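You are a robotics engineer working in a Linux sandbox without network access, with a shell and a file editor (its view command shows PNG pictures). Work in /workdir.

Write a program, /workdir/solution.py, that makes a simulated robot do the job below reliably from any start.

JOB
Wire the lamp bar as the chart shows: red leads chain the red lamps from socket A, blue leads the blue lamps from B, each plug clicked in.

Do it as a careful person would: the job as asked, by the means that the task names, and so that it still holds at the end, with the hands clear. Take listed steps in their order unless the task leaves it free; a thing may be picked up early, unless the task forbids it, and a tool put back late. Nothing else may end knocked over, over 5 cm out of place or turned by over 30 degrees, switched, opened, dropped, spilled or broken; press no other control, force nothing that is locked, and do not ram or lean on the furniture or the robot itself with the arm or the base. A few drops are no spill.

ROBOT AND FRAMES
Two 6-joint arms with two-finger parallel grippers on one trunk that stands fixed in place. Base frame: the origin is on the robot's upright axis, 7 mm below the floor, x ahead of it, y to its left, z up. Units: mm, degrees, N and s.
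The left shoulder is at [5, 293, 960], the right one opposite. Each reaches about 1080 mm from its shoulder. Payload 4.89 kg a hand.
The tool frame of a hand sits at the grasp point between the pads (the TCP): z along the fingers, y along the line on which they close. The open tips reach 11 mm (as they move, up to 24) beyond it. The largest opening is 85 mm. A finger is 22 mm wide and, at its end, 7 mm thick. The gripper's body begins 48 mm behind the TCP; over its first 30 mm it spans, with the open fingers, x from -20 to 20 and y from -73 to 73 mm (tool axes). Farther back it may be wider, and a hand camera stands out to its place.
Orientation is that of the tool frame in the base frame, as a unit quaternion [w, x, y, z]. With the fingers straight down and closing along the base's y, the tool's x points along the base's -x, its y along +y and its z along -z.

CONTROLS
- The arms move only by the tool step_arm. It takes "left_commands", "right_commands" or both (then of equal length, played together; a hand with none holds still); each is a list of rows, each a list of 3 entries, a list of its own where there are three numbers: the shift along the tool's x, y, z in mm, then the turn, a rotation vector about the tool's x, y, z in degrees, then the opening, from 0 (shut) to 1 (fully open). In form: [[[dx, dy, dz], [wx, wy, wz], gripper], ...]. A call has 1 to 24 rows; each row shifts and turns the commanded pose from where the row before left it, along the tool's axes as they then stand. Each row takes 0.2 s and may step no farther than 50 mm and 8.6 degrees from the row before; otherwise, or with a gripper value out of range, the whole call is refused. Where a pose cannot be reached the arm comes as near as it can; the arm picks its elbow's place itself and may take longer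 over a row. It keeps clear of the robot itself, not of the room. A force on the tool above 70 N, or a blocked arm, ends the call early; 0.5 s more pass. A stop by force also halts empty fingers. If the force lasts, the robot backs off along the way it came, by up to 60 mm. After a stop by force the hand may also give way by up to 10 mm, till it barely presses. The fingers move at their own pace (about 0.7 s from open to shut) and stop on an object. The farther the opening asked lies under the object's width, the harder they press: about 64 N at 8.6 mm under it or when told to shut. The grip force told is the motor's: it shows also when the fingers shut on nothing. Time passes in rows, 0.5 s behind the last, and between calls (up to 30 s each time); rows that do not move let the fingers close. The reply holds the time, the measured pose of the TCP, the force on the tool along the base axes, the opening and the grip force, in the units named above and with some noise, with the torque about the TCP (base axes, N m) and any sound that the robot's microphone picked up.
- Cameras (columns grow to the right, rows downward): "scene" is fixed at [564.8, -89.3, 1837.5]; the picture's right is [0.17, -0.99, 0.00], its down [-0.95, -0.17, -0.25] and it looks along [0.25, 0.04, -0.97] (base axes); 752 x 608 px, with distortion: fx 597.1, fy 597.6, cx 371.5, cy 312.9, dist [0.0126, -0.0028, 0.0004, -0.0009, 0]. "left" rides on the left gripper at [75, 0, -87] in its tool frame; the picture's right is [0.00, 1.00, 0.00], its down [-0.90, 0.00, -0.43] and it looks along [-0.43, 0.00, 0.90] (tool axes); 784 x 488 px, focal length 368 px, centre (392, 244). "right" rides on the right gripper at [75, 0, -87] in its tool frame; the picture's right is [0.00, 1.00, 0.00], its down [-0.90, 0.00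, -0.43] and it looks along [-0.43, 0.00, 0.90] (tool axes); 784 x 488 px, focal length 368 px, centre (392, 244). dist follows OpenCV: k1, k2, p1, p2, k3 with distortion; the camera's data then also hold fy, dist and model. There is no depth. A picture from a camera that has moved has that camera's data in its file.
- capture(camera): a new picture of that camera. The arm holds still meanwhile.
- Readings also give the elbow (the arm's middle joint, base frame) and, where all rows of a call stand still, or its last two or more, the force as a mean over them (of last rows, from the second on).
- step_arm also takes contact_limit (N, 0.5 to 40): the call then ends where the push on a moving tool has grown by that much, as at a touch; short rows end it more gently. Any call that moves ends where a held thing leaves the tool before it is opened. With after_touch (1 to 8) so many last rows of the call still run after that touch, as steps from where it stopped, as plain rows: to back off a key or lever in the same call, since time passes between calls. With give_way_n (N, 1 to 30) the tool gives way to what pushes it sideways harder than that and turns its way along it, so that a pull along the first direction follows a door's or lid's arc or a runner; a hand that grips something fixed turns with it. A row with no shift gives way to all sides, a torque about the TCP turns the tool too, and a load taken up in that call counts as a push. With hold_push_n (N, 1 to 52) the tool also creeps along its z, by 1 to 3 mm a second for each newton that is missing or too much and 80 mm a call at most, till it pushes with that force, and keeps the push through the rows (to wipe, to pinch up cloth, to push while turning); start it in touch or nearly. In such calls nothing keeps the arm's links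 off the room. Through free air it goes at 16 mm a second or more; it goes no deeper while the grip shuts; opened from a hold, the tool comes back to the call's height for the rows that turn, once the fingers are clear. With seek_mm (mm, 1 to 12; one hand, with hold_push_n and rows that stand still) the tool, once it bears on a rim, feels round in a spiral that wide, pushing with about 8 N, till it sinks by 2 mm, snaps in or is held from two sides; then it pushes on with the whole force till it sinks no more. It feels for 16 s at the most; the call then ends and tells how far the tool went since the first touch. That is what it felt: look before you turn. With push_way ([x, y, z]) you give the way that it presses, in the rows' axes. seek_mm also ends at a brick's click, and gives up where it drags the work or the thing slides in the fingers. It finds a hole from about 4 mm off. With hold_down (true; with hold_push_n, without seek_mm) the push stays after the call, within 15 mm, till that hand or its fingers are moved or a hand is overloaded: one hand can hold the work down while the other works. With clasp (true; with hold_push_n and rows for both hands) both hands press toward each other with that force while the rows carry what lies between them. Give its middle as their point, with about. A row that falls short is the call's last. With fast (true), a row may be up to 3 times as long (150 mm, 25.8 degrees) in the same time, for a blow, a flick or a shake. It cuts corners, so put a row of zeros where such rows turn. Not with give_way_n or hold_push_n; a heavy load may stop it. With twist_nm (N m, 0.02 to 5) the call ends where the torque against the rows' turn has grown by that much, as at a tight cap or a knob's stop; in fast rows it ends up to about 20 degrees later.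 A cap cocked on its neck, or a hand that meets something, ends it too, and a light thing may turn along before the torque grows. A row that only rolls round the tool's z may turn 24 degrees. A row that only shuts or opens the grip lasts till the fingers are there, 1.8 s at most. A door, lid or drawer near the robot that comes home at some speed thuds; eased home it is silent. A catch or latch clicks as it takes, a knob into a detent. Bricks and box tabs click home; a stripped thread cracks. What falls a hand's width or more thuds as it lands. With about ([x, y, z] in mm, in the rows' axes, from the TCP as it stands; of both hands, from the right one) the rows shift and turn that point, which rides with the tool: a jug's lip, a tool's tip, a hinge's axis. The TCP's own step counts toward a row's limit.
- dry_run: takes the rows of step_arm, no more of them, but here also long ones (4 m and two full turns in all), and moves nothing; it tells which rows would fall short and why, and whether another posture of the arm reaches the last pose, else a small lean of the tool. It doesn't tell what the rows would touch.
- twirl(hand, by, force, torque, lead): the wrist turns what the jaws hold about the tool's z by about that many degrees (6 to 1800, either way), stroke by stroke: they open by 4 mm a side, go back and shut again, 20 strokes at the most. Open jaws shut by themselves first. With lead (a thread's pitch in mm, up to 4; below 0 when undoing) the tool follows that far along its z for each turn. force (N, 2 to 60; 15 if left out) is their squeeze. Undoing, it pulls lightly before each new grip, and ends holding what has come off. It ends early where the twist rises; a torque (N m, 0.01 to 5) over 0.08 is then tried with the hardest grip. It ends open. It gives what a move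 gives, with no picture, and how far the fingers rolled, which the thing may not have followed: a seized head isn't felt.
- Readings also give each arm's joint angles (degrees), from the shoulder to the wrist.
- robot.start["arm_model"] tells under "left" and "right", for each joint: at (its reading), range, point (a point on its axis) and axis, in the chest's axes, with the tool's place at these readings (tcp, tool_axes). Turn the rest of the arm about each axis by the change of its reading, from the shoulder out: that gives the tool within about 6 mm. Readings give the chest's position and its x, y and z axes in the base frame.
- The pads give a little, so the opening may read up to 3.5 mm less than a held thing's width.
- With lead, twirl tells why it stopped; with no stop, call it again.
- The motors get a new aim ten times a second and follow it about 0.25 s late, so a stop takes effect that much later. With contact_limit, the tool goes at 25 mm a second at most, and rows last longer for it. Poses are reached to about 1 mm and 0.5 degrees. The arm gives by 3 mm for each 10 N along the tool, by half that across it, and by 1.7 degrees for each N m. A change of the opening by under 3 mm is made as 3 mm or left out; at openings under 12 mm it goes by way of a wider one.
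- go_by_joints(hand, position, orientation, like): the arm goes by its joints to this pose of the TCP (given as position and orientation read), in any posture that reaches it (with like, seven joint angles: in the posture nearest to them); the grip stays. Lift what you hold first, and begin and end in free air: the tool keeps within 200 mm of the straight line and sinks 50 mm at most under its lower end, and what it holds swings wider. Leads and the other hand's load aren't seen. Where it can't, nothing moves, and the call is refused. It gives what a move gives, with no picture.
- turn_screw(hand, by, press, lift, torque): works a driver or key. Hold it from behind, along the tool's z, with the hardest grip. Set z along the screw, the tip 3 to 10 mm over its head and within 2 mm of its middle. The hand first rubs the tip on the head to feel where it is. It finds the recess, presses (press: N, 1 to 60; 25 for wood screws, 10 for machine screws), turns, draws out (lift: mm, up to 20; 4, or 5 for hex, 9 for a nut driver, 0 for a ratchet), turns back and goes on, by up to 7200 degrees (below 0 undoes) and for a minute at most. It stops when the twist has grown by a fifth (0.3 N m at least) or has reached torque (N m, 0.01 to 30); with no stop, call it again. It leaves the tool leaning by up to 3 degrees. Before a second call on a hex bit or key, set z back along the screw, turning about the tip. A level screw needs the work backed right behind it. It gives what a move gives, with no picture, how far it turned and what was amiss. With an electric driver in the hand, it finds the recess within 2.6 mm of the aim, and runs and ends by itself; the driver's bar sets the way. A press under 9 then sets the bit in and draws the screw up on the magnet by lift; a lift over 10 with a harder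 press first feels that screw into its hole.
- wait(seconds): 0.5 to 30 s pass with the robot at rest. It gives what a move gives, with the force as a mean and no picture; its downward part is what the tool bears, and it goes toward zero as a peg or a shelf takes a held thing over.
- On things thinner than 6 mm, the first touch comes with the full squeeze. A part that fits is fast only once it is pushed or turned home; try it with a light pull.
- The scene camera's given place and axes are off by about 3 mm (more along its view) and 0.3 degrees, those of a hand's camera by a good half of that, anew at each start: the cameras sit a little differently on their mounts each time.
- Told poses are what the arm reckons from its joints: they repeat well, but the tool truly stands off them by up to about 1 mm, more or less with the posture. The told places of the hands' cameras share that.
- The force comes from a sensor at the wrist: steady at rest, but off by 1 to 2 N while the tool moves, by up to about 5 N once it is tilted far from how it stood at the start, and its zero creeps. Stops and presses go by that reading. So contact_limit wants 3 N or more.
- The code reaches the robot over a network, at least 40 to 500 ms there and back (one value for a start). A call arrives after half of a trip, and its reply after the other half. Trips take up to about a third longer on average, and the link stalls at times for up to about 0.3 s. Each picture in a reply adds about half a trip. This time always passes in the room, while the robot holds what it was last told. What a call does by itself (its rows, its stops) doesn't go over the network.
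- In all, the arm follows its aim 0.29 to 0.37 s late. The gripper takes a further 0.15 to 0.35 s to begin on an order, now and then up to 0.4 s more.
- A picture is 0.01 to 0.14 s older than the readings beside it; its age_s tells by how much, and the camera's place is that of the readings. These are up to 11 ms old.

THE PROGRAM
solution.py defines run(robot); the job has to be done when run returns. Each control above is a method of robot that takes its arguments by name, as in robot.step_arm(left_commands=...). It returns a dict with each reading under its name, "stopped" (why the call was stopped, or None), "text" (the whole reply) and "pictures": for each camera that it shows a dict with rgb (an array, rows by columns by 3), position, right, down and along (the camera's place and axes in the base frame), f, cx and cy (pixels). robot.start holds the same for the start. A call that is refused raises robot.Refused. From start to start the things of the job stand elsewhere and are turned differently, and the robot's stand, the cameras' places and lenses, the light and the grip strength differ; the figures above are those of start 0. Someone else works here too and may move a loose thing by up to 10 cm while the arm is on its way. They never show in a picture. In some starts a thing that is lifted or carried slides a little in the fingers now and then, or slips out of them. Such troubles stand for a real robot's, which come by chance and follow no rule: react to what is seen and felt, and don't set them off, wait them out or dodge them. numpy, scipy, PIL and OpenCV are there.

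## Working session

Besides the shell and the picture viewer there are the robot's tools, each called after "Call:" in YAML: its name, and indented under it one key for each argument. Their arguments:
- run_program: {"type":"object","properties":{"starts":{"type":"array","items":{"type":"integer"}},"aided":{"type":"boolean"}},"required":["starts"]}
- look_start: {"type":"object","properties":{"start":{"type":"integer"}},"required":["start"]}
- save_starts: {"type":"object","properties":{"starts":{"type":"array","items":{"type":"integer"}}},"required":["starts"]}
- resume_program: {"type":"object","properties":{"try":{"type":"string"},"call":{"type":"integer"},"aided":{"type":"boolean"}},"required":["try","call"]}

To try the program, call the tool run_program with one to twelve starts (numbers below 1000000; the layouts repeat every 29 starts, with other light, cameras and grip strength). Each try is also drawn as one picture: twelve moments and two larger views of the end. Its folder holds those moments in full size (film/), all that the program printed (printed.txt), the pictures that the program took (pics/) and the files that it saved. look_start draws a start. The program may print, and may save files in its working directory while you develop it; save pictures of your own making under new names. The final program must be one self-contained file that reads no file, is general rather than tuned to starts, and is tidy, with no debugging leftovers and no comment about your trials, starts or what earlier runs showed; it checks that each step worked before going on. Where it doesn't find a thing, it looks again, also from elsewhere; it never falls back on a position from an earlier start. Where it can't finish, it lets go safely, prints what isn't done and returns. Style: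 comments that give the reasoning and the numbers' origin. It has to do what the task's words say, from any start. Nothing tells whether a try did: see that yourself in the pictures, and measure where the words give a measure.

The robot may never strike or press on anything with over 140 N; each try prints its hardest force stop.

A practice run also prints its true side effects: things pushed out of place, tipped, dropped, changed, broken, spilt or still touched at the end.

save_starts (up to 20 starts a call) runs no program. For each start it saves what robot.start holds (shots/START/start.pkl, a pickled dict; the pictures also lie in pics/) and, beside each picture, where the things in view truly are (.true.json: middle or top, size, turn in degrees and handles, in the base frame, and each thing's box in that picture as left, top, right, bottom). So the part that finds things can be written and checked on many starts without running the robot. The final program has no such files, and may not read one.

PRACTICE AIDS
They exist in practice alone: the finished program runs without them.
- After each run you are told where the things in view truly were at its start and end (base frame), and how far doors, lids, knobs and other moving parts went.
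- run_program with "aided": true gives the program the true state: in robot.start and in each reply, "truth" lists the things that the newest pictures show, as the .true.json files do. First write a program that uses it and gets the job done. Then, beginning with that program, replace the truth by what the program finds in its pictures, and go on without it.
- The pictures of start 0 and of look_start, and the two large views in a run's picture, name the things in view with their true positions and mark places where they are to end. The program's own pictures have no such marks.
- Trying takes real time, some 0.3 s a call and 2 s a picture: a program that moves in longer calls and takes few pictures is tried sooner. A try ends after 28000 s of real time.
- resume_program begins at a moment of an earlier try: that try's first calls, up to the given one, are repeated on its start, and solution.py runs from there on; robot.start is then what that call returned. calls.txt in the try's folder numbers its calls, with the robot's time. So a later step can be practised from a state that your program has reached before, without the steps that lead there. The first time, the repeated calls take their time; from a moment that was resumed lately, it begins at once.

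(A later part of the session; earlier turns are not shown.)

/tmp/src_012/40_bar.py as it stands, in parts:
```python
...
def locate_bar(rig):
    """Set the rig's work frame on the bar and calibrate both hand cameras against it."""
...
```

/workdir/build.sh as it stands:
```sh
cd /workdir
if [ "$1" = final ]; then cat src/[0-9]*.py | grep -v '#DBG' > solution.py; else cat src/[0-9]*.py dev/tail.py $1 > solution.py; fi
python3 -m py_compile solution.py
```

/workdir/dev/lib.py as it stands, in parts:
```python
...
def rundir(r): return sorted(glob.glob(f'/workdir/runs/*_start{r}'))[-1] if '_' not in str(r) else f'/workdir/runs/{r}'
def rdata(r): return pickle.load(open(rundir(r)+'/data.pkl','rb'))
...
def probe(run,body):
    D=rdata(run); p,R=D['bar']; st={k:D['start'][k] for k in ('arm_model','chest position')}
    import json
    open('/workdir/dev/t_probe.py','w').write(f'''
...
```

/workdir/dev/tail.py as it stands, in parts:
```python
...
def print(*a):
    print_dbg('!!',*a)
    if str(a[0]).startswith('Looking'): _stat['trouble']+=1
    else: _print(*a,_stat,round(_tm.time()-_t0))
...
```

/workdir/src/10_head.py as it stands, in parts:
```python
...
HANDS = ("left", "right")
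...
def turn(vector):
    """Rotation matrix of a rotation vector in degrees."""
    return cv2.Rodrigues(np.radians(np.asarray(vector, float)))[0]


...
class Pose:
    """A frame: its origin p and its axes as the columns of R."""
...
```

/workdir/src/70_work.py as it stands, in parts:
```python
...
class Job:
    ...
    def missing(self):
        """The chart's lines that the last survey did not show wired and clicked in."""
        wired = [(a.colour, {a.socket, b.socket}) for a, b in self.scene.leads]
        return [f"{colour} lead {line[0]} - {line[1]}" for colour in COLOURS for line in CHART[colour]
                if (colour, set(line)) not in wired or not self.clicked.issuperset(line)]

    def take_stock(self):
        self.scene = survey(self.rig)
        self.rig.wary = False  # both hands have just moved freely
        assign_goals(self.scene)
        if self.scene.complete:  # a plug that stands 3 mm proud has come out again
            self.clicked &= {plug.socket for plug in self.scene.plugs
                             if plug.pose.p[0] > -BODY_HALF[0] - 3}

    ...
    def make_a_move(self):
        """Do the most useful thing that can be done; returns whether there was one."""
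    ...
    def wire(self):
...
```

```bash
cd /workdir && cat src/70_work.py; cat dev/tail.py
```

```text
# ------------------------------------------------------------------ handling

CLEAR_HEIGHT = 200.0  # a TCP this high passes over the bulbs
MAX_MOVES = 60  # twelve do it when nothing goes wrong


def reach_over(rig, hand, tool, opening, span):
    """Bring a hand above a grip while the other makes way for work over that span of y."""
    other = HANDS[hand == "left"]
    y = max(max(span) + 380, 0) if other == "left" else min(min(span) - 380, -570)
    hover = hovering(tool)
    above = Pose(np.array([min(hover.p[0], -70), hover.p[1], CLEAR_HEIGHT]), hover.R)
    rig.opening[hand] = opening
    rig.travel({hand: [above], other: [rig.viewpoint(other, (-330, y, 340), (-130, y, 0))]})
    rig.travel({hand: [hovering(hover, 30), hover]}, stride=25, rest=1)


def lower_onto(rig, hand, tool, beyond=0.0):
    """Feel down to a grip, or at most that many mm beyond it."""
    rig.move({hand: [hovering(tool, HOVER - 10), hovering(tool, -beyond)]}, stride=12, limit=TOUCH)
    short = rig.pose(hand).local(tool.p)[2]
    if short > 2.5:
        raise Trouble(f"the fingers met something {short:.0f} mm above the grip")


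def close_on(rig, hand, thickness):
    rig.grip(hand, 0.0)
    # The opening may read 3.5 mm low; a body taken over its edges is 4.5 mm wider.
    if not max(thickness - 3.5, 0.4) < rig.width(hand) < thickness + 4.5:
        raise Trouble(f"the jaws closed to {rig.width(hand)} mm instead of {thickness}")


def let_go(rig, hand, opening):
    """Open no wider than there was room for, and rise clear of the leads and the bar.

    A bent cord can stay wedged between the pads, so they open wide once they are above
    the other leads. Should one still pull, the hand sinks again and turns to shed it.
    """
    if rig.opening[hand] < opening:
        rig.grip(hand, opening)
    low = rig.pose(hand)
    if low.p[2] > CLEAR_HEIGHT - 10:
        return
    up = hovering(low, np.clip(90 - low.p[2], 0, HOVER))
    out = up.shifted(min(-50 - up.p[0], 0) * X)  # room for the open hand beside the bulbs
    rig.move({hand: [up, out]}, stride=15, limit=TUG)
    rig.grip(hand, 60.0)
    for twist in (0, 25, -25):
        above = Pose(np.array([min(out.p[0], -70), out.p[1], CLEAR_HEIGHT]), attitude(twist) @ out.R)
        if not rig.move({hand: [above]}, limit=TUG):
            return
        rig.move({hand: [out]}, limit=TUG)
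        rig.grip(hand, OPEN)
    rig.wary = True


def pick_up(rig, plug, grip):
    """Take a plug by its body; returns its pose in the tool frame."""
    hand = grip.hand
    reach_over(rig, hand, plug.pose @ grip.tool, grip.opening, (plug.pose.p[1], SOCKET_Y[plug.goal]))
    # A last close look sharpens the place, and shows if the lead has been moved meanwhile.
    view = rig.look(hand)
    pose, miss = fit_plug([view], plug.colour, plug.pose, (1.5, 1.5, 0.2, 5, 0.5, 3))
    print_dbg("hover", plug.pose.local(pose.p).round(1), turn_vector(plug.pose.R.T @ pose.R).round(1), round(miss, 2))  #DBG
    if miss > 0.8 or np.linalg.norm(pose.p - plug.pose.p) > 4 or view.inside(plug.colour, pose.p)[0] < -3:
        raise Trouble("the plug is no longer where it was seen")
    pose = Pose(pose.p, attitude(heading(pose.R[:, 0]), slope(pose.R[:, 0])))
    lower_onto(rig, hand, pose @ grip.tool)
    close_on(rig, hand, 2 * BODY_HALF[1])
    # The jaws centre and square the body; only its place and tilt between them are free.
    held = rig.pose(hand).inverse() @ pose
    return Pose(held.p * [1, 0, 1], hand_axes(0, slope(-held.R[:, 0])))


def look_in_hand(rig, hand, colour, held):
    """The held plug's pose in the tool frame, corrected if it has slid in the fingers."""
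    tool = rig.pose(hand)
    view = rig.look(hand, holding=True)
    pose, miss = fit_plug([view], colour, tool @ held, (1.5, 0.5, 1.0, 1, 8, 1))
    slid = held.inverse() @ tool.inverse() @ pose
    print_dbg("inhand", slid.p.round(1), turn_vector(slid.R).round(1), round(miss, 2))  #DBG
    shift, tilt = slid.p * [1, 0, 1], turn_vector(slid.R)[1]
    if miss > 0.8 or np.linalg.norm(shift) > 6 or abs(tilt) > 10:
        raise Trouble("the plug has slid in the fingers")
    # One view is off by up to 1.5 mm across its sight, 4.5 mm along it and 3 degrees.
    across = np.linalg.norm(np.cross(shift, unit(held.local(CAMERA_AT))))
    moved = across > 1.5 or np.linalg.norm(shift) > 4.5
    return held @ Pose(shift * moved, turn(tilt * Y * (abs(tilt) > 3)))


def press(rig, hand, force):
    """Push along the socket's axis; returns whether the click was heard."""
    way = (rig.pose(hand).R.T @ X).tolist()
    reply = rig.play({hand: [IDENTITY] * 7}, hold_push_n=force, push_way=way)
    return any(sound in str(reply.get("heard")) for sound in ("snap", "click"))


def draw_out(rig, hand, held):
    """Pull a plug straight back by its body till the pin is clear of the box."""
    tool = rig.pose(hand)
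    depth = (tool @ held).place(PIN_END * X)[0]
    rig.travel({hand: [tool.shifted(-(depth + STANDOFF + 3) * X)]}, stride=2)


def push_home(rig, hand, held, name):
    """Push a held plug straight into a socket till its click is heard.

    The socket draws a pin to its axis from 2.8 mm off, and resists it more the deeper
    it goes. So aims 3 mm apart leave no gap; the height is the least sure, and varied first.
    """
    for aside, up in ((0, 0), (0, 3), (0, -3), (3, 1.5), (-3, 1.5), (3, -1.5), (-3, -1.5)):
        aim = before_socket(name).shifted(aside * Y + up * Z) @ held.inverse()
        rig.travel({hand: [aim]}, stride=5, limit=TUG)
        clicked, sunk = press(rig, hand, 8.0), 0.0
        touched = rig.pose(hand).p[0]
        for force in (20.0, 35.0, 52.0):  # the stiffest push fits take 49 N
            # On the box's face the pin gives by 0.7 mm at most: no harder push there.
            if not clicked and (force < 50 or sunk > 1.1):
                clicked = press(rig, hand, force)
                sunk = rig.pose(hand).p[0] - touched
                last = force  #DBG
        print_dbg("pressed", name, clicked, locals().get("last"), "sunk", round(sunk, 1), "off", (rig.pose(hand).p - aim.p).round(1))  #DBG
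        entered = rig.pose(hand).p[0] - aim.p[0] > STANDOFF + 6
        press(rig, hand, 2.0)  # the strained arm would else spring forward when let go
        if clicked:
            return
        draw_out(rig, hand, held)
        if entered:  # the aim was right, so the grip is at fault
            break
    raise Trouble(f"no click at socket {name}")


def lay_down(rig, hand, held, around):
    """Put a held plug on the nearest open ground, to be taken afresh."""
    plug = rig.pose(hand) @ held
    back = plug.shifted(min(LAY_HIGH[0] - 10 - plug.p[0], 0) * X)
    offsets = np.array(list(itertools.product(range(-50, 1, 10), range(-30, 31, 10), [0])))
    places = back.p + offsets
    places[:, :2] = np.clip(places[:, :2], LAY_LOW, LAY_HIGH)
    room = np.minimum(around.open_ground(places), flat_distance(places, around.things))
    worth = np.minimum(room, ELBOW_ROOM) - 0.1 * np.linalg.norm(offsets, axis=1)
    over = Pose(places[worth.argmax()], plug.R)
    rig.move({hand: [back @ held.inverse(), over @ held.inverse()]}, stride=12, limit=TUG)
    tool = rig.pose(hand)
    rig.move({hand: [tool.shifted((BODY_HALF[2] + 1 - (tool @ held).p[2]) * Z)]},
             stride=8, limit=TOUCH)


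def seat(rig, plug, grip, route, around):
    """Take a plug, carry it to its socket and click it in."""
    hand, held = grip.hand, None
    try:
        held = pick_up(rig, plug, grip)
        if plug.socket:  # the wrong one, or it never clicked there
            draw_out(rig, hand, held)
        rig.travel({hand: [pose @ held.inverse() for pose in route]},
                   stride=15, rest=1, limit=TUG)
        held = look_in_hand(rig, hand, plug.colour, held)
        push_home(rig, hand, held, plug.goal)
    except Trouble:
        if held and rig.width(hand) > 8:
            lay_down(rig, hand, held, around)
        raise
    finally:
        let_go(rig, hand, min(grip.opening, 24.0))


def slide(rig, hold, end, lift):
    """Take a lead by a hold, move it just above the bench and set it down at the end."""
    hand, start = hold.hand, hold.tool
    try:
        reach_over(rig, hand, start, hold.opening, (start.p[1], end.p[1]))
        # A lying cord is only 4 mm high, so the tips feel for the bench and rise a hair.
        lying = hold.index > 0 and start.place([11, 0, 24])[2] < 1.5
        lower_onto(rig, hand, start, beyond=4.0 * lying)
        if lying:
            rig.move({hand: [rig.pose(hand).shifted(0.7 * Z)]})
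        close_on(rig, hand, hold.thickness)
        rig.travel({hand: [start.shifted(lift * Z), end.shifted(lift * Z)]}, stride=15, limit=TUG)
        rig.move({hand: [end.shifted(Z)]}, stride=8, limit=TOUCH)
    except Trouble:
        if rig.opening[hand] == 0:  # what is held is set down, not dropped
            rig.move({hand: [rig.pose(hand).shifted(-lift * Z)]}, stride=8, limit=TOUCH)
        raise
    finally:
        let_go(rig, hand, hold.opening)


# ------------------------------------------------------------------ the job

class Job:
    def __init__(self, rig):
        self.rig = rig
        self.scene = Scene([], [])
        self.clicked = set()
        self.failures, self.slides = Counter(), Counter()

    def missing(self):
        """The chart's lines that the last survey did not show wired and clicked in."""
        wired = [(a.colour, {a.socket, b.socket}) for a, b in self.scene.leads]
        return [f"{colour} lead {line[0]} - {line[1]}" for colour in COLOURS for line in CHART[colour]
                if (colour, set(line)) not in wired or not self.clicked.issuperset(line)]

    def take_stock(self):
        self.scene = survey(self.rig)
        self.rig.wary = False  # both hands have just moved freely
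        assign_goals(self.scene)
        if self.scene.complete:  # a plug that stands 3 mm proud has come out again
            self.clicked &= {plug.socket for plug in self.scene.plugs
                             if plug.pose.p[0] > -BODY_HALF[0] - 3}

    def try_to_seat(self, plug):
        """Seat a plug if the hand can get at it; returns whether it could."""
        around = Surroundings(self.scene, plug)
        grip = plug_grip(self.rig, plug, around)
        start = before_socket(plug.socket).shifted(-8 * X) if plug.socket else plug.pose
        route = grip and carry_route(self.rig, start, before_socket(plug.goal), grip, around)
        if not route:
            print_dbg("cannot seat", plug.goal, "grip" if not grip else "route")  #DBG
            return False
        self.failures[plug.goal] += 1
        seat(self.rig, plug, grip, route, around)
        self.failures[plug.goal] = 0
        self.clicked.add(plug.goal)
        return True

    def try_to_free(self, plug):
        """Shift a loose plug to where it can be gripped; returns whether there was a way."""
        tries = self.slides[plug.goal]
        shift = None if plug.socket else plan_shift(self.rig, self.scene, plug, tries)
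        if shift:
            self.failures[plug.goal] = 0
            self.slides[plug.goal] += 1
            slide(self.rig, *shift)
        return shift is not None

    def make_a_move(self):
        """Do the most useful thing that can be done; returns whether there was one."""
        costs = order_of_work(self.scene)
        costs.update({plug: -1.0 for plug in self.scene.plugs
                      if plug.goal and plug.socket == plug.goal and plug.goal not in self.clicked})
        moves = []
        for plug, cost in costs.items():
            # Freeing a plug is one move more, unless its own mate is in the way: those two
            # have to be parted anyhow. A failed try makes other things go first.
            extra = 1.1 if np.linalg.norm(plug.pose.p - plug.mate.pose.p) > ELBOW_ROOM else 0.1
            moves += [(cost + 0.7 * self.failures[plug.goal], self.try_to_seat, plug),
                      (cost + extra + 0.5 * self.slides[plug.goal], self.try_to_free, plug)]
        moves += [(np.inf, self.try_to_free, plug) for plug in self.scene.plugs if not plug.goal]
        return any(attempt(plug) for _, attempt, plug in sorted(moves, key=lambda move: move[0]))

    def wire(self):
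        idle = 0
        for _ in range(MAX_MOVES):
            try:
                self.take_stock()
                if not self.missing() or idle >= 3:
                    return
                idle = 0 if self.make_a_move() else idle + 1
            except Trouble as trouble:
                print(f"Looking again: {trouble}")
        self.take_stock()


def run(robot):
    rig = Rig(robot)
    job = Job(rig)
    try:
        locate_bar(rig)
        job.wire()
    except Trouble as trouble:
        print(f"Stopped: {trouble}")
    missing = job.missing()
    print("Not done: " + "; ".join(missing) if missing else "All six leads are wired and clicked in.")


# ---- development logging
import pickle as _pk, time as _tm
_log=open('log.txt','w'); _looks=[]; _surveys=[]; _n=[0]; _stat=dict(seat=0,slide=0,trouble=0,extra=0); _t0=_tm.time()
_print=print
def print_dbg(*a): _print(*a,file=_log,flush=True)
def print(*a):
    print_dbg('!!',*a)
    if str(a[0]).startswith('Looking'): _stat['trouble']+=1
    else: _print(*a,_stat,round(_tm.time()-_t0))
def _desc(p):
    L=np.linalg.norm(np.diff(p.cord,axis=0),axis=1).sum()
    return f"{p.colour:4} {p.pose.p.round(1).tolist()} yaw {heading(p.pose.R[:,0]):.0f} pit {slope(p.pose.R[:,0]):.0f} flaw {p.flaw:.2f} L {L:.0f} link {getattr(p,'link',-1):.0f} alt {p.alt:.0f} in {p.socket} goal {p.goal}"
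def _wrap(obj,name,after=None,before=None):
    f=obj[name] if isinstance(obj,dict) else getattr(obj,name)
    def g(*a,**k):
        if before: before(*a,**k)
        r=f(*a,**k)
        if after: after(r,*a,**k)
        return r
    obj.__setitem__(name,g) if isinstance(obj,dict) else setattr(obj,name,g)
def _cap(v,rig,c): _n[0]+=1; _looks.append(None)
def _look(v,rig,h,holding=False):
    past_fingers=not holding
    _n[0]+=1; t=rig.pose(h); v.n=len(_looks); _looks.append((h,v.camera.p,v.camera.R,t.p,t.R,rig.width(h),rig.cast[h],past_fingers))
    if rig.width(h)<80: print_dbg('  look',v.n)
    _pk.dump(dict(looks=_looks,surveys=_surveys,bar=(rig.frame.p,rig.frame.R),start={k:rig.robot.start[k] for k in rig.robot.start if k!='pictures'}),open('data.pkl','wb'))
def _play(r,rig,tracks,**k):
    _n[0]+=1
    if len(tracks)==1 or r['stopped'] or r.get('heard'):
        h=list(tracks)[0]; t=rig.pose(h)
        print_dbg('    call',_n[0],r['clock'],h,t.p.round(1).tolist(),'F',rig.force(h).round(1).tolist(),'w',rig.width(h),r.get('heard') or '',str(r['stopped'] or '')[:110],[v for q,v in r.items() if 'first touch' in q] or '')
def _scene(s,views):
    _surveys.append([v.n for v in views]); _stat['extra']+=len(views)>8
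    print_dbg('SURVEY',len(_surveys)-1,'views',len(views),'plugs',len(s.plugs),'leads',len(s.leads),'flaw',round(max([p.flaw for p in s.plugs]+[0]),2),'link',round(max([getattr(p,'link',0) for p in s.plugs]+[0])),'alt',round(min([p.alt for p in s.plugs]+[999])),'strays',[p.round().tolist() for p in s.strays if p[1]>-700])
    d=_pk.load(open('data.pkl','rb')); d['surveys']=_surveys; _pk.dump(d,open('data.pkl','wb'))
def _stock(r,job):
    for p in job.scene.plugs: print_dbg('      .',_desc(p))
def _seat(rig,plug,grip,route,around): _stat['seat']+=1; print_dbg('SEAT',_desc(plug),grip.hand,grip.opening,grip.tool.p.round(1).tolist(),'lean',round(-slope(grip.tool.R[:,0])),'h',route[1].p[2].round(),'back',np.linalg.norm(route[0].p-plug.pose.p).round())
def _slide(rig,s,e,l): _stat['slide']+=1; print_dbg('SLIDE',s.hand,s.thickness,s.tool.p.round(),e.p.round(),l)
_wrap(Rig,'look',_look); _wrap(Rig,'capture',_cap); _wrap(Rig,'play',_play); _wrap(globals(),'read_scene',_scene); _wrap(Job,'take_stock',_stock)
_wrap(globals(),'seat',before=_seat); _wrap(globals(),'slide',before=_slide)
_wrap(globals(),'plan_shift',lambda r,rig,sc,p,c:print_dbg('FREE',_desc(p),r is not None))
_wrap(globals(),'fit_bar',lambda r,a,h,e:print_dbg('BAR',r[0].p.round(1),len(h),round(r[2],2),[(m.p.round(1).tolist(),turn_vector(m.R).round(2).tolist()) for m in r[1].values()]))
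```

```bash
cd /workdir && ls; ls dev; cat dev/lib.py; cat dev/t_probe.py; cat dev/F.sh dev/S.sh dev/L.sh; ls -d */015* 2>/dev/null | head; cat dev/t_fault.py dev/t_fault2.py
```

```text
__pycache__
build.sh
dev
pics
runs
shots
solution.py
src
start0
v
F.sh
L.sh
S.sh
a.py
b.py
base0.py
ed.py
inc.py
lib.py
miss.py
mont.py
regr.py
scenes_012.pkl
slides.py
t_collect.py
t_fault.py
t_fault2.py
t_probe.py
t_sock.py
tail.py
u.py
import glob
from u import *
for f in sorted(glob.glob('/workdir/src/[0-9]*.py')): exec(compile(open(f).read(),f,'exec'))
def draw(v,plugs,strays=(),k=1):
    im=cv2.resize(v.rgb,None,fx=k,fy=k)
    P=lambda X_:((v.project(X_)[0]+.5)*k-.5).round().astype(np.int32)
    for p in plugs:
        c=np.array(list(itertools.product((-1,1),repeat=3)))*BODY_HALF
        cv2.polylines(im,[cv2.convexHull(P(p.pose.place(c)))],True,(255,255,0) if p.mate else (255,0,255))
        cv2.polylines(im,[P(p.pose.place([[0,0,0],[25,0,0]]))],False,(255,255,255))
        if p.cord is not None: cv2.polylines(im,[P(p.cord)],False,(255,255,255))
    for s in strays: cv2.circle(im,P(s),4,(0,255,255))
    return im[::-1,::-1]
def desc(p):
    L=np.linalg.norm(np.diff(p.cord,axis=0),axis=1).sum()
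    return f"{p.colour:4} {p.pose.p.round(1)} yaw {heading(p.pose.R[:,0]):.0f} pit {np.degrees(np.arcsin(p.pose.R[2,0])):.0f} roll {np.degrees(np.arcsin(p.pose.R[2,1])):.0f} flaw {p.flaw:.2f} L {L:.0f} link {getattr(p,'link',-1):.0f} alt {p.alt:.0f} z {p.cord[:,2].min():.0f}..{p.cord[:,2].max():.0f} {p.socket}"
def loadv(s):
    r=f'/workdir/runs/006_start{s}'
    D=pickle.load(open(r+'/data.pkl','rb')); bar=Pose(*D['bar'])
    F=sorted(glob.glob(r+'/pics/*.png'))[-8:]; V=[]
    for f,(h,cp,cR,tp,tR) in zip(F,D['views']):
        v=View(pic(f)); v.camera=Pose(cp,cR); v.hide_fingers(Pose(tp,tR),85); V.append(v)
    for k in (0,1):
        c=colour_cast(V[k::2],IDENTITY)
        for v in V[k::2]: v.masks=colour_masks(v.rgb,c)
    return V,bar
def zoom(v,c,P=(),r=32,k=6):
    u,w=v.project(c)[0].round().astype(int); u=np.clip(u,r,783-r); w=np.clip(w,r,487-r)
    im=draw(v,P,k=k)[::-1,::-1].copy()
    for col in COLOURS:
        m=(cv2.resize(v.distance(col),None,fx=k,fy=k)>0).astype(np.uint8); im[m!=cv2.erode(m,np.ones((2,2)))]=(0,255,0)
    return im[(w-r)*k:(w+r)*k,(u-r)*k:(u+r)*k][::-1,::-1]
print_dbg=print
import types,time
def rundir(r): return sorted(glob.glob(f'/workdir/runs/*_start{r}'))[-1] if '_' not in str(r) else f'/workdir/runs/{r}'
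def rdata(r): return pickle.load(open(rundir(r)+'/data.pkl','rb'))
def rview(r,n):
    h,cp,cR,tp,tR,w,cast,pf=rdata(r)['looks'][n]
    F=sorted(glob.glob(rundir(r)+'/pics/*.png'),key=lambda f:int(f.split('/')[-1].split('_')[0]))[3:]
    v=View(pic(F[n]),cast); v.camera=Pose(cp,cR); v.tool=Pose(tp,tR)
    if pf: v.hide_fingers(v.tool,w)
    return v
def rsurvey(r,k): return [rview(r,n) for n in rdata(r)['surveys'][k]]
def rrig(r):
    D=rdata(r); rig=Rig(types.SimpleNamespace(start=D['start'])); rig.frame=Pose(*D['bar']); return rig
def top(r,k,idx=(0,2,6),box=None,sc=None):
    V=rsurvey(r,k); ims=[]
    for i in idx:
        v=V[i]; im=draw(v,sc.plugs if sc else [],k=2)[::-1,::-1]
        u,w=v.project(np.array(box,float))[0].round().astype(int); u=np.clip(u,140,783-140); w=np.clip(w,110,487-110)
        ims.append(cv2.resize(im[(w-110)*2:(w+110)*2,(u-140)*2:(u+140)*2][::-1,::-1],(420,330),interpolation=cv2.INTER_AREA))
    return ims
def probe(run,body):
    D=rdata(run); p,R=D['bar']; st={k:D['start'][k] for k in ('arm_model','chest position')}
    import json
    open('/workdir/dev/t_probe.py','w').write(f'''
def run(robot):
    robot.start.update({json.loads(json.dumps(st,default=lambda a:a.tolist()))!r})
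    rig=Rig(robot); rig.frame=Pose(np.array({p.tolist()}),np.array({R.tolist()}))
'''+body)
def cscenes(tag):
    out={}
    for key,(P,s) in pickle.load(open(f'/workdir/dev/scenes_{tag}.pkl','rb')).items():
        plugs=[Plug(c,Pose(p,R),f,cord,None,so,None,seen,tr) for c,p,R,f,cord,m,so,seen,tr in P]
        for q,t in zip(plugs,P): q.mate=plugs[t[5]] if t[5] is not None else None
        out[key]=Scene(plugs,s); assign_goals(out[key])
    return out

def run(robot):
    robot.start.update({'arm_model': {'left': {'at': [4.07, 4.9, 0.0, 94.86, 99.62, 90.0, 4.06], 'range': [[-170.0, 170.0], [-95.0, 112.0], [0.0, 0.0], [2.0, 164.0], [-66.0, 273.0], [-170.0, 170.0], [-175.0, 175.0]], 'point': [[60.0, 420.0, 0.0], [50.2, 282.3, 0.0], [50.2, 282.3, 0.0], [95.7, 410.4, 423.4], [481.1, 383.0, 357.0], [472.0, 256.3, 357.0], [571.5, 249.3, 256.7]], 'axis': [[0.0, 0.0, -1.0], [0.071, 0.9975, 0.0], [0.0, 0.0, 0.0], [0.071, 0.9975, 0.0], [-0.071, -0.9975, 0.0], [0.9975, -0.071, -0.0024], [0.0024, -0.0003, 1.0]], 'slides': [False, False, False, False, False, False, False], 'tcp': [571.2, 249.3, 114.7], 'tool_axes': [[-1.0, 0.0001, 0.0024], [0.0001, 1.0, 0.0003], [-0.0024, 0.0003, -1.0]]}, 'right': {'at': [-4.88, 9.33, 0.0, 89.09, 98.57, 89.97, -4.92], 'range': [[-170.0, 170.0], [-95.0, 112.0], [0.0, 0.0], [2.0, 164.0], [-66.0, 273.0], [-170.0, 170.0], [-175.0, 175.0]], 'point': [[60.0, -420.0, 0.0], [71.7, -282.5, 0.0], [71.7, -282.5, 0.0], [129.3, -418.9, 419.4], [515.6, -451.9, 361.9], [526.4, -325.3, 361.9], [626.3, -333.8, 262.2]], 'axis': [[0.0, 0.0, 1.0], [0.085, 0.9964, 0.0], [0.0, 0.0, 0.0], [0.085, 0.9964, 0.0], [-0.085, -0.9964, 0.0], [-0.9964, 0.085, -0.0024], [0.0025, 0.0003, -1.0]], 'slides': [False, False, False, False, False, False, False], 'tcp': [626.7, -333.8, 120.1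], 'tool_axes': [[-1.0, -0.0007, -0.0025], [-0.0007, 1.0, 0.0003], [0.0025, 0.0003, -1.0]]}}, 'chest position': [0.1, 0.0, 960.1]})
    rig=Rig(robot); rig.frame=Pose(np.array([853.0649287909159, 286.6690917267293, 739.1422363804392]),np.array([[0.9947992519183642, 0.10185503611831391, 0.0], [-0.10185503611831391, 0.9947992519183642, 0.0], [0.0, 0.0, 1.0]]))

    rig.look('left',True)
    t=rig.pose('left').place([0,0,20])
    rig.move({'right':[rig.viewpoint('right',t+[-120,-220,130],t)]},rest=1); rig.look('right')
    rig.grip('left',60); rig.look('left',True); rig.look('right')
sh /workdir/dev/S.sh $1 | grep -v 'w [12][0-9].. *touch' | sed 's/no [0-9A-Z ]* grip; //g; s/ True$//; s/ \(left\|right\) [0-9]*$//; s/S[0-9]* S\([0-9]*\)(14v 12p 6l)/S\1+/; s/(18v 12p 6l)/++/; s/FREE //; s/\.0 / /g'
# one line per move: sh S.sh RUN
sh /workdir/dev/L.sh $1 | grep '^SEAT\|^FREE\|^shift\|^cannot\|^!! [LSNF]\|^SURVEY\|False\|^    call' | sed 's/ pit 0//; s/ \[[-0-9., ]*\] lean.*//; s/cannot seat/no/; s/stopped in row.*changed by as much.*/touch/; s/\.[0-9]\([],]\)/\1/g' | awk '/^SURVEY/{ if($4>8||$8<6) printf "S%s(%sv %sp %sl) ",$2,$4,$6,$8; else printf "S%s ",$2; next} /^no/{printf "%s; ",$0; next} /^shift/{printf "%s ",$0; next} {print}' | cut -c1-200
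# brief log: sh dev/L.sh RUN
grep -v '^      \.' /workdir/runs/$1/log.txt | grep -v '^  look' | grep -v '^    call.* w [0-9.]* *$' | grep -v '^    call.*snap *$' | sed 's/ flaw [0-9.]* L .* in None//; s/ strays \[\]//' | cut -c1-190
runs/015_start28
runs/015_start31
runs/015_start34
runs/015_start45
runs/015_start50
runs/015_start57

# ---- fault injection (development only)
_rng=None; _drop=[False]; _left=dict(drop=3,slid=5)
_pick=pick_up
def pick_up(rig,plug,grip):
    u=_rng.random(); _drop[0]=False
    if u<0.35 and _left['slid']:
        _left['slid']-=1
        tilt=_rng.uniform(-9,9); d=np.array([_rng.uniform(-4,3),0,_rng.uniform(0,2.5)+0.2*abs(tilt)])
        print_dbg('!! FAULT slid',d.round(1),round(tilt,1))
        _pick(rig,plug,Grip(grip.hand,Pose(d,turn(tilt*Y))@grip.tool,grip.opening))
        held=grip.tool.inverse(); return Pose(held.p*[1,0,1],held.R)
    if u>0.75 and _left['drop']: _drop[0]=True
    return _pick(rig,plug,grip)
_travel=Rig.travel
def _ftravel(rig,routes,**o):
    if _drop[0] and o.get('stride')==15 and o.get('rest')==1:
        _drop[0]=False; _left['drop']-=1; (h,r),=routes.items(); P=[rig.pose(h)]
        for g in r: P+=P[-1].steps_to(g,10,8)
        _travel(rig,{h:P[:int(len(P)*_rng.uniform(0.4,1))]},**o)
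        print_dbg('!! FAULT drop',rig.pose(h).p.round()); rig.grip(h,22); rig.grip(h,0); raise Trouble('slipped (injected)')
    return _travel(rig,routes,**o)
Rig.travel=_ftravel
_wire=Job.wire
def _fwire(job):
    global _rng
    rig=job.rig; _rng=np.random.default_rng(int(abs(rig.frame.p[1])))
    for _ in range(2):
        try:
            job.take_stock(); done=False
            for _ in range(30):
                p=job.scene.plugs[_rng.integers(len(job.scene.plugs))]; H=list(holds_on_lead(rig,job.scene,p))
                if not H: continue
                i,h=H[_rng.integers(len(H))]; ar=Surroundings(job.scene,p,slice(0,len(p.cord)))
                d=attitude(_rng.uniform(0,360))@X*_rng.uniform(60,100); sp=_rng.uniform(-50,50)
                e=Pose(h.start.p+d,attitude(sp)@h.start.R); c=p.cord+d
                if c[:,0].min()>-240 and c[:,1].max()<50 and c[:,1].min()>-690 and max(p.pose.p[0],p.mate.pose.p[0])+d[0]<-25 and h.hand in hands_for(rig,[e]) and all(ar.spare(q.shifted(7*Z),h.thickness)>0 for q in h.start.steps_to(e,10,10)):
                    print_dbg('!! FAULT moved',_desc(p),d.round(),round(sp)); slide(rig,Shift(h.hand,h.opening,h.thickness,h.start,e)); break
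        except Trouble as t: print_dbg('!! scramble',t)
    _wire(job)
Job.wire=_fwire

# ---- fault injection 2 (development only)
_c=Counter()
_bfb=bar_from_bulbs
def bar_from_bulbs(views):
    r=_bfb(views[3:]) if len(views)>3 else None
    print_dbg('!! FAULT bulbs',len(views),r and r.p.round(),r and round(heading(r.R[:,0]),1))
    return r if len(views)>=12 else None
_press=press
def press(rig,hand,force):
    r=_press(rig,hand,force)
    if r:
        _c['click']+=1
        if _c['click']==4: print_dbg('!! FAULT deaf'); return False
    return r
_tts=Job.try_to_seat
def _ftts(job,plug):
    names=sorted(SOCKET_Y,key=SOCKET_Y.get)
    if not _c['wrong'] and _c['click']>=1:
        free=[n for n in names if n!=plug.goal and n not in job.clicked]
        g=plug.goal; plug.goal=min(free,key=lambda n:abs(SOCKET_Y[n]-SOCKET_Y[g])); print_dbg('!! FAULT wrong',g,plug.goal)
        r=_tts(job,plug); _c['wrong']=r; plug.goal=g; return r
    if _c['click']>=6 and not _c['moved']:
        _c['moved']=1; plug.pose=plug.pose.shifted(np.array([-9.,9,0])); print_dbg('!! FAULT moved')
    r=_tts(job,plug)
    if r and _c['click']>=9 and not _c['forget']:
        _c['forget']=1; job.clicked.discard(plug.goal); print_dbg('!! FAULT forget',plug.goal)
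    return r
Job.try_to_seat=_ftts
```

```bash
cd /workdir/dev && cat > mkres.py <<'E'
import sys
from lib import *
run=sys.argv[1]; n=int(sys.argv[2]) if len(sys.argv)>2 else 60
probe(run,f'''
    global find_rough_bar, MAX_MOVES
    MAX_MOVES={n}
    fr=rig.frame; find_rough_bar=lambda rig: fr
    locate_bar(rig); job=Job(rig); job.take_stock(); job.clicked={{p.socket for p in job.scene.plugs if p.socket}}
    job.make_a_move(); job.wire(); print(job.missing())
''')
E
python3 mkres.py 015_start31 6; cd ..; sh build.sh dev/t_probe.py; sh dev/F.sh 015_start31 | head -70; sed -n '305,312p;328,333p' runs/015_start31/calls.txt
```

```text
S0 SEAT red  [-67, -198, 7] yaw -5 goal 3 IN
S1 SEAT red  [-80, -196, 7] yaw 32 goal 1 OUT
S2 SEAT blue [-117, -101, 7] yaw 6 goal B
S3 SEAT blue [-99, -121, 7] yaw -36 goal 2 IN
S4 SEAT red  [-138, -49, 7] yaw 1 goal 1 IN
S5 SEAT red  [-56, 2, 7] yaw 42 goal A
S6 SEAT blue [-79, -342, 7] yaw -55 goal 2 OUT
S7 SEAT blue [-129, -381, 7] yaw -67 goal 4 IN
S8 SEAT red  [-77, -444, 7] yaw 24 goal 3 OUT
S9 SEAT blue [-117, -558, 7] yaw -47 goal 6 IN
S10 SEAT red  [-21, -489, 7] yaw -27 goal 5 IN
S11 shift 8 idx 0 at 28 [160, 110, 0] lift 22 blue [-61, -498, 28] yaw -41 pit 1 goal 4 OUT
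S13+ shift 9.2 idx 3 at -37 [140, 80, 0] lift 7 blue [-106, -536, 24] yaw -44 pit -76 goal 4 OUT
S14 shift 20 idx 2 at -34 [100, 80, -110] lift 30 blue [-96, -528, 17] yaw 171 pit -38 goal 4 OUT
S15 shift 16.8 idx 2 at -37 [120, 55, -35] lift 7 blue [-87, -455, 17] yaw 91 pit -46 goal 4 OUT
S16 shift 14.4 idx 2 at -38 [200, 80, -70] lift 7 blue [-108, -447, 20] yaw 119 pit -55 goal 4 OUT
S17 shift 19.6 idx 2 at -39 [160, 55, 110] lift 30 blue [-106, -494, 19] yaw -177 pit -53 goal 4 OUT
S18 shift 17.1 idx 4 at -43 [100, 55, -110] lift 38 blue [-117, -496, 17] yaw 158 pit -46 goal 4 OUT
S19 shift 11.4 idx 2 at -37 [80, 55, -110] lift 7 blue [-100, -453, 19] yaw 107 pit -49 goal 4 OUT
S20 shift 22.6 idx 4 at -44 [160, 110, -70] lift 7 blue [-97, -456, 20] yaw 130 pit -54 goal 4 OUT
S21 shift 24.9 idx 3 at -42 [160, 80, 110] lift 34 blue [-114, -494, 20] yaw -172 pit -57 goal 4 OUT
S22 shift 23.3 idx 3 at -42 [200, 110, -110] lift 34 blue [-114, -481, 18] yaw 170 pit -47 goal 4 OUT
S23 shift 10.6 idx 3 at -39 [80, 55, -35] lift 34 blue [-94, -484, 19] yaw 78 pit -55 goal 4 OUT
S24 shift 26.7 idx 2 at -31 [180, 55, -70] lift 7 blue [-90, -473, 23] yaw 141 pit -69 goal 4 OUT
S25 shift 13.6 idx 2 at -36 [180, 55, -70] lift 30 blue [-89, -474, 23] yaw 116 pit -69 goal 4 OUT
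S26 shift 11.4 idx 2 at -39 [160, 80, -35] lift 7 blue [-84, -478, 22] yaw 87 pit -63 goal 4 OUT
S27 shift 24.7 idx 2 at -37 [160, 80, 110] lift 30 blue [-90, -477, 20] yaw 166 pit -64 goal 4 OUT
S28 shift 17.3 idx 2 at -36 [100, 80, 110] lift 7 blue [-101, -475, 16] yaw -172 pit -46 goal 4 OUT
S29 shift 39.1 idx 24 at 35 [0, 55, 110] lift 7 blue [-96, -485, 17] yaw -160 pit -39 goal 4 OUT
S30 shift 26.3 idx 33 at 51 [240, 55, 0] lift 7 blue [-88, -468, 13] yaw -56 pit -31 goal 4 OUT
S31 SEAT blue [-89, -495, 13] yaw -77 pit -33 goal 4 OUT
S33+ S34++ blue [-71, -764, 7] yaw -161 pit -20 goal 6 IN False
shift 35.3 idx 5 at -48 [100, 140, 0] lift 7 blue [-39, -761, 10] yaw -12 pit -17 goal 4 OUT
!! Looking again: the fingers met something 7 mm above the grip
S36+ S37++ SEAT blue [-15, -432, 35] yaw 0 pit 1 flaw 0.46 L 248 link -1 alt 999 in 4 OUT goal 4 OUT
    call 830 1563.5 right [-37, -432, 54] F [0, -1, 0] w 14.1 pop  
S39+ S40++ SEAT blue [-15, -579, 35] yaw -1 pit -1 flaw 0.50 L 249 link -1 alt 999 in 6 IN goal 6 IN
    call 873 1640.5 right [-36, -579, 55] F [0, -0, 0] w 14.1 pop  
S42+ S43++ 
305 561.1 s step_arm
306 562.5 s step_arm
307 565.4 s step_arm
308 567.0 s step_arm
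309 572.4 s step_arm
310 574.5 s step_arm
311 574.7 s capture
312 575.0 s capture
328 606.5 s step_arm
329 609.2 s step_arm
330 610.8 s step_arm
331 616.0 s step_arm
332 618.2 s step_arm
333 618.4 s capture
```

Call:
resume_program:
  try: "015_start31"
  call: 309

```text
start 31: the program crashed; ended at 587 s after 18 calls; force stops 0; side effects: none; picture: runs/016_start31/film.png
truly, at the start (base frame, mm): red plug lead middle [645.0, 295.0, 750.0]; red barrel plug middle [738.0, 288.0, 754.0], turned -102.0 degrees; red barrel plug middle [719.0, 262.0, 754.0], turned -90.0 degrees; red plug lead middle [722.0, 115.0, 750.0]; red barrel plug middle [795.0, 178.0, 754.0], turned -95.0 degrees; red barrel plug middle [789.0, 112.0, 754.0], turned -95.0 degrees; red plug lead middle [710.0, -198.0, 751.0]; red barrel plug middle [776.0, -134.0, 754.0], turned -67.0 degrees; red barrel plug middle [802.0, -191.0, 754.0], turned -65.0 degrees; blue plug lead middle [641.0, 194.0, 750.0]; blue barrel plug middle [739.0, 210.0, 754.0], turned -85.0 degrees; blue barrel plug middle [710.0, 177.0, 754.0], turned -79.0 degrees; blue plug lead middle [696.0, 18.0, 750.0]; blue barrel plug middle [775.0, -32.0, 754.0], turned -145.0 degrees; blue barrel plug middle [721.0, -71.0, 754.0], turned -144.0 degrees; blue plug lead middle [675.0, -254.0, 750.0]
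truly, at the end (base frame, mm): red plug lead middle [759.0, 260.0, 771.0]; red barrel plug middle [843.0, 310.0, 783.0], turned -91.0 degrees; red barrel plug middle [842.0, 205.0, 783.0], turned -91.0 degrees; red plug lead middle [772.0, 74.0, 771.0]; red barrel plug middle [841.0, 163.0, 783.0], turned -90.0 degrees; red barrel plug middle [840.0, 15.0, 783.0], turned -91.0 degrees; red plug lead middle [759.0, -104.0, 773.0]; red barrel plug middle [839.0, -27.0, 783.0], turned -90.0 degrees; red barrel plug middle [838.0, -175.0, 783.0], turned -91.0 degrees; blue plug lead middle [764.0, 188.0, 770.0]; blue barrel plug middle [843.0, 268.0, 783.0], turned -90.0 degrees; blue barrel plug middle [841.0, 110.0, 783.0], turned -91.0 degrees; blue plug lead middle [760.0, -5.0, 770.0]; blue barrel plug middle [840.0, 68.0, 783.0], turned -90.0 degrees; blue barrel plug middle [839.0, -80.0, 783.0], turned -91.0 degrees; blue plug lead middle [741.0, -211.0, 763.0]
Traceback (most recent call last):
  File "solution.py", line 1733, in run
    locate_bar(rig); job=Job(rig); job.take_stock(); job.clicked={p.socket for p in job.scene.plugs if p.socket}
    ~~~~~~~~~~^^^^^
  File "solution.py", line 597, in locate_bar
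    raise Trouble("the sockets were not found")
<run_path>.Trouble: the sockets were not found
```

Call:
resume_program:
  try: "015_start31"
  call: 331

```text
start 31: the program crashed; ended at 634 s after 18 calls; force stops 0; side effects: none; picture: runs/017_start31/film.png
truly, at the start (base frame, mm): red plug lead middle [645.0, 295.0, 750.0]; red barrel plug middle [738.0, 288.0, 754.0], turned -102.0 degrees; red barrel plug middle [719.0, 262.0, 754.0], turned -90.0 degrees; red plug lead middle [722.0, 115.0, 750.0]; red barrel plug middle [795.0, 178.0, 754.0], turned -95.0 degrees; red barrel plug middle [789.0, 112.0, 754.0], turned -95.0 degrees; red plug lead middle [710.0, -198.0, 751.0]; red barrel plug middle [776.0, -134.0, 754.0], turned -67.0 degrees; red barrel plug middle [802.0, -191.0, 754.0], turned -65.0 degrees; blue plug lead middle [641.0, 194.0, 750.0]; blue barrel plug middle [739.0, 210.0, 754.0], turned -85.0 degrees; blue barrel plug middle [710.0, 177.0, 754.0], turned -79.0 degrees; blue plug lead middle [696.0, 18.0, 750.0]; blue barrel plug middle [775.0, -32.0, 754.0], turned -145.0 degrees; blue barrel plug middle [721.0, -71.0, 754.0], turned -144.0 degrees; blue plug lead middle [675.0, -254.0, 750.0]
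truly, at the end (base frame, mm): red plug lead middle [759.0, 260.0, 771.0]; red barrel plug middle [843.0, 310.0, 783.0], turned -91.0 degrees; red barrel plug middle [842.0, 205.0, 783.0], turned -91.0 degrees; red plug lead middle [772.0, 74.0, 770.0]; red barrel plug middle [841.0, 163.0, 783.0], turned -90.0 degrees; red barrel plug middle [840.0, 15.0, 783.0], turned -91.0 degrees; red plug lead middle [759.0, -102.0, 772.0]; red barrel plug middle [839.0, -27.0, 783.0], turned -90.0 degrees; red barrel plug middle [838.0, -175.0, 783.0], turned -91.0 degrees; blue plug lead middle [764.0, 188.0, 770.0]; blue barrel plug middle [843.0, 268.0, 783.0], turned -90.0 degrees; blue barrel plug middle [841.0, 110.0, 783.0], turned -91.0 degrees; blue plug lead middle [760.0, -5.0, 770.0]; blue barrel plug middle [840.0, 68.0, 783.0], turned -90.0 degrees; blue barrel plug middle [839.0, -80.0, 783.0], turned -91.0 degrees; blue plug lead middle [767.0, -210.0, 775.0]
Traceback (most recent call last):
  File "solution.py", line 1733, in run
    locate_bar(rig); job=Job(rig); job.take_stock(); job.clicked={p.socket for p in job.scene.plugs if p.socket}
    ~~~~~~~~~~^^^^^
  File "solution.py", line 597, in locate_bar
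    raise Trouble("the sockets were not found")
<run_path>.Trouble: the sockets were not found
```

Call:
resume_program:
  try: "015_start31"
  call: 428

```text
start 31: the program crashed; ended at 809 s after 18 calls; force stops 0; side effects: none; picture: runs/018_start31/film.png
truly, at the start (base frame, mm): red plug lead middle [645.0, 295.0, 750.0]; red barrel plug middle [738.0, 288.0, 754.0], turned -102.0 degrees; red barrel plug middle [719.0, 262.0, 754.0], turned -90.0 degrees; red plug lead middle [722.0, 115.0, 750.0]; red barrel plug middle [795.0, 178.0, 754.0], turned -95.0 degrees; red barrel plug middle [789.0, 112.0, 754.0], turned -95.0 degrees; red plug lead middle [710.0, -198.0, 751.0]; red barrel plug middle [776.0, -134.0, 754.0], turned -67.0 degrees; red barrel plug middle [802.0, -191.0, 754.0], turned -65.0 degrees; blue plug lead middle [641.0, 194.0, 750.0]; blue barrel plug middle [739.0, 210.0, 754.0], turned -85.0 degrees; blue barrel plug middle [710.0, 177.0, 754.0], turned -79.0 degrees; blue plug lead middle [696.0, 18.0, 750.0]; blue barrel plug middle [775.0, -32.0, 754.0], turned -145.0 degrees; blue barrel plug middle [721.0, -71.0, 754.0], turned -144.0 degrees; blue plug lead middle [675.0, -254.0, 750.0]
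truly, at the end (base frame, mm): red plug lead middle [759.0, 260.0, 771.0]; red barrel plug middle [843.0, 310.0, 783.0], turned -91.0 degrees; red barrel plug middle [842.0, 205.0, 783.0], turned -91.0 degrees; red plug lead middle [772.0, 74.0, 771.0]; red barrel plug middle [841.0, 163.0, 783.0], turned -90.0 degrees; red barrel plug middle [840.0, 15.0, 783.0], turned -91.0 degrees; red plug lead middle [759.0, -102.0, 773.0]; red barrel plug middle [839.0, -27.0, 783.0], turned -90.0 degrees; red barrel plug middle [838.0, -175.0, 783.0], turned -91.0 degrees; blue plug lead middle [764.0, 188.0, 770.0]; blue barrel plug middle [843.0, 268.0, 783.0], turned -90.0 degrees; blue barrel plug middle [841.0, 110.0, 783.0], turned -91.0 degrees; blue plug lead middle [760.0, -5.0, 771.0]; blue barrel plug middle [840.0, 68.0, 783.0], turned -90.0 degrees; blue barrel plug middle [839.0, -80.0, 783.0], turned -91.0 degrees; blue plug lead middle [771.0, -207.0, 769.0]
Traceback (most recent call last):
  File "solution.py", line 1733, in run
    locate_bar(rig); job=Job(rig); job.take_stock(); job.clicked={p.socket for p in job.scene.plugs if p.socket}
    ~~~~~~~~~~^^^^^
  File "solution.py", line 597, in locate_bar
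    raise Trouble("the sockets were not found")
<run_path>.Trouble: the sockets were not found
```

```bash
cd /workdir/dev && cat > mkres.py <<'E'
import sys
from lib import *
run=sys.argv[1]; n=int(sys.argv[2]) if len(sys.argv)>2 else 60
line=[l for l in open(rundir(run)+'/log.txt') if l.startswith('BAR')][-1]
m=eval(line[line.index('[(['):])
cast={l[0]:l[6].tolist() for l in rdata(run)['looks'] if l}
extra=open(sys.argv[3]).read() if len(sys.argv)>3 else ''
probe(run,f'''
    global MAX_MOVES
    MAX_MOVES={n}
    rig.mount={{h:Pose(np.array(a),turn(b)) for h,(a,b) in zip(HANDS,{m})}}
    rig.cast={{h:np.array(c) for h,c in {cast}.items()}}
    job=Job(rig); job.take_stock(); job.clicked={{p.socket for p in job.scene.plugs if p.socket}}
{extra}
    try: job.make_a_move()
    except Trouble as t: print(f"Looking again: {{t}}")
    job.wire(); print(job.missing())
''')
E
python3 mkres.py 015_start31 6; cd ..; sh build.sh dev/t_probe.py; tail -12 dev/t_probe.py | cut -c1-200
```

```text
    robot.start.update({'arm_model': {'left': {'at': [7.11, -2.66, 0.0, 91.09, 88.39, 89.97, 7.12], 'range': [[-170.0, 170.0], [-95.0, 112.0], [0.0, 0.0], [2.0, 164.0], [-66.0, 273.0], [-170.0, 170.0]
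    rig=Rig(robot); rig.frame=Pose(np.array([857.5788707053057, 309.8918035630449, 746.9519528148335]),np.array([[0.9999383463606478, 0.01110420990134759, 0.0], [-0.01110420990134759, 0.99993834636064

    global MAX_MOVES
    MAX_MOVES=6
    rig.mount={h:Pose(np.array(a),turn(b)) for h,(a,b) in zip(HANDS,[([-0.9, 0.4, -2.1], [-0.19, -0.15, -0.17]), ([0.4, 0.6, 2.8], [-0.04, -0.16, 0.08])])}
    rig.cast={h:np.array(c) for h,c in {'left': [0.9619270875434484, 1.0, 1.0417441773941514], 'right': [0.9472171413639927, 1.0, 0.971243572652828]}.items()}
    job=Job(rig); job.take_stock(); job.clicked={p.socket for p in job.scene.plugs if p.socket}

    try: job.make_a_move()
    except Trouble as t: print(f"Looking again: {t}")
    job.wire(); print(job.missing())
```

Call:
resume_program:
  try: "015_start31"
  call: 309

```text
start 31: the program ran to its end; ended at 781 s after 122 calls; force stops 0; side effects: none; picture: runs/019_start31/film.png
truly, at the start (base frame, mm): red plug lead middle [645.0, 295.0, 750.0]; red barrel plug middle [738.0, 288.0, 754.0], turned -102.0 degrees; red barrel plug middle [719.0, 262.0, 754.0], turned -90.0 degrees; red plug lead middle [722.0, 115.0, 750.0]; red barrel plug middle [795.0, 178.0, 754.0], turned -95.0 degrees; red barrel plug middle [789.0, 112.0, 754.0], turned -95.0 degrees; red plug lead middle [710.0, -198.0, 751.0]; red barrel plug middle [776.0, -134.0, 754.0], turned -67.0 degrees; red barrel plug middle [802.0, -191.0, 754.0], turned -65.0 degrees; blue plug lead middle [641.0, 194.0, 750.0]; blue barrel plug middle [739.0, 210.0, 754.0], turned -85.0 degrees; blue barrel plug middle [710.0, 177.0, 754.0], turned -79.0 degrees; blue plug lead middle [696.0, 18.0, 750.0]; blue barrel plug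 middle [775.0, -32.0, 754.0], turned -145.0 degrees; blue barrel plug middle [721.0, -71.0, 754.0], turned -144.0 degrees; blue plug lead middle [675.0, -254.0, 750.0]
truly, at the end (base frame, mm): red plug lead middle [759.0, 260.0, 771.0]; red barrel plug middle [843.0, 310.0, 783.0], turned -91.0 degrees; red barrel plug middle [842.0, 205.0, 783.0], turned -91.0 degrees; red plug lead middle [772.0, 74.0, 771.0]; red barrel plug middle [841.0, 163.0, 783.0], turned -90.0 degrees; red barrel plug middle [840.0, 15.0, 783.0], turned -91.0 degrees; red plug lead middle [759.0, -101.0, 770.0]; red barrel plug middle [839.0, -27.0, 783.0], turned -90.0 degrees; red barrel plug middle [838.0, -175.0, 783.0], turned -91.0 degrees; blue plug lead middle [764.0, 188.0, 770.0]; blue barrel plug middle [843.0, 268.0, 783.0], turned -90.0 degrees; blue barrel plug middle [841.0, 110.0, 783.0], turned -91.0 degrees; blue plug lead middle [760.0, -5.0, 770.0]; blue barrel plug middle [840.0, 68.0, 783.0], turned -90.0 degrees; blue barrel plug middle [839.0, -80.0, 783.0], turned -91.0 degrees; blue plug lead middle [759.0, -192.0, 772.0]
[] {'seat': 1, 'slide': 4, 'trouble': 2, 'extra': 0} 218
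```

```bash
cd /workdir; sh dev/L.sh 019_start31
```

```text
SURVEY 0 views 8 plugs 12 leads 6 flaw 0.66 link 16 alt 999
cannot seat 4 OUT grip
shift 9.8 idx 0 at 28.0 [200, 35, 0] lift 7.0
FREE blue [-61.6, -499.1, 28.4] yaw -41 pit 0 goal 4 OUT True
SLIDE right 5.6 [ -40. -517.   44.] [ -73. -529.   44.] 7.0
SURVEY 1 views 8 plugs 12 leads 6 flaw 0.59 link 17 alt 999
cannot seat 4 OUT grip
shift 11.3 idx 0 at 28.0 [180, 55, 0] lift 22.0
FREE blue [-74.9, -495.4, 12.3] yaw -45 pit -12 goal 4 OUT True
SLIDE right 5.6 [ -58. -512.   26.] [-113. -512.   26.] 22.0
    call 37 633.1 right [-58.5, -512.1, 37.6] F [0.4, -1.0, -0.5] w 14.1  stopped in row 5 (right hand): the force on the tool changed by as much as was asked; the commanded pose now l 
!! Looking again: the fingers met something 11 mm above the grip
SURVEY 2 views 8 plugs 12 leads 6 flaw 0.64 link 16 alt 999
cannot seat 4 OUT grip
shift 11.1 idx 0 at 28.0 [160, 55, 35] lift 7.0
FREE blue [-73.1, -495.0, 13.9] yaw -44 pit -8 goal 4 OUT True
SLIDE right 5.6 [ -55. -512.   27.] [-108. -495.   27.] 7.0
    call 57 668.4 right [-54.9, -512.7, 26.2] F [-0.5, -0.7, 1.6] w 14.1  stopped in row 1 (right hand): the force on the tool changed by as much as was asked; the commanded pose now l 
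!! Looking again: the jaws closed to 14.1 mm instead of 5.6
SURVEY 3 views 8 plugs 12 leads 6 flaw 0.85 link 22 alt 999
cannot seat 4 OUT grip
shift 14.5 idx 0 at 28.0 [80, 55, 0] lift 7.0
FREE blue [-72.2, -493.6, 34.5] yaw -44 pit 19 goal 4 OUT True
SLIDE right 5.6 [ -53. -512.   60.] [ -44. -458.   60.] 7.0
SURVEY 4 views 8 plugs 12 leads 6 flaw 0.59 link 15 alt 999
SEAT blue [-68.4, -524.8, 7.9] yaw -29 pit -4 goal 4 OUT right 24 [-5.5, 0.0, 19.7] lean 10 h 52.0 back 3.0
hover [ 0.   0.2 -0. ] [-0.1  0.2 -0.4] 0.06
inhand [ 1.3  0.1 -0.5] [-0.1  0.3  0.3] 0.06
pressed 4 OUT True 20.0 sunk 5.7 off [13.8  0.1 -0.1]
SURVEY 5 views 8 plugs 12 leads 6 flaw 0.65 link 15 alt 999
!! []
```

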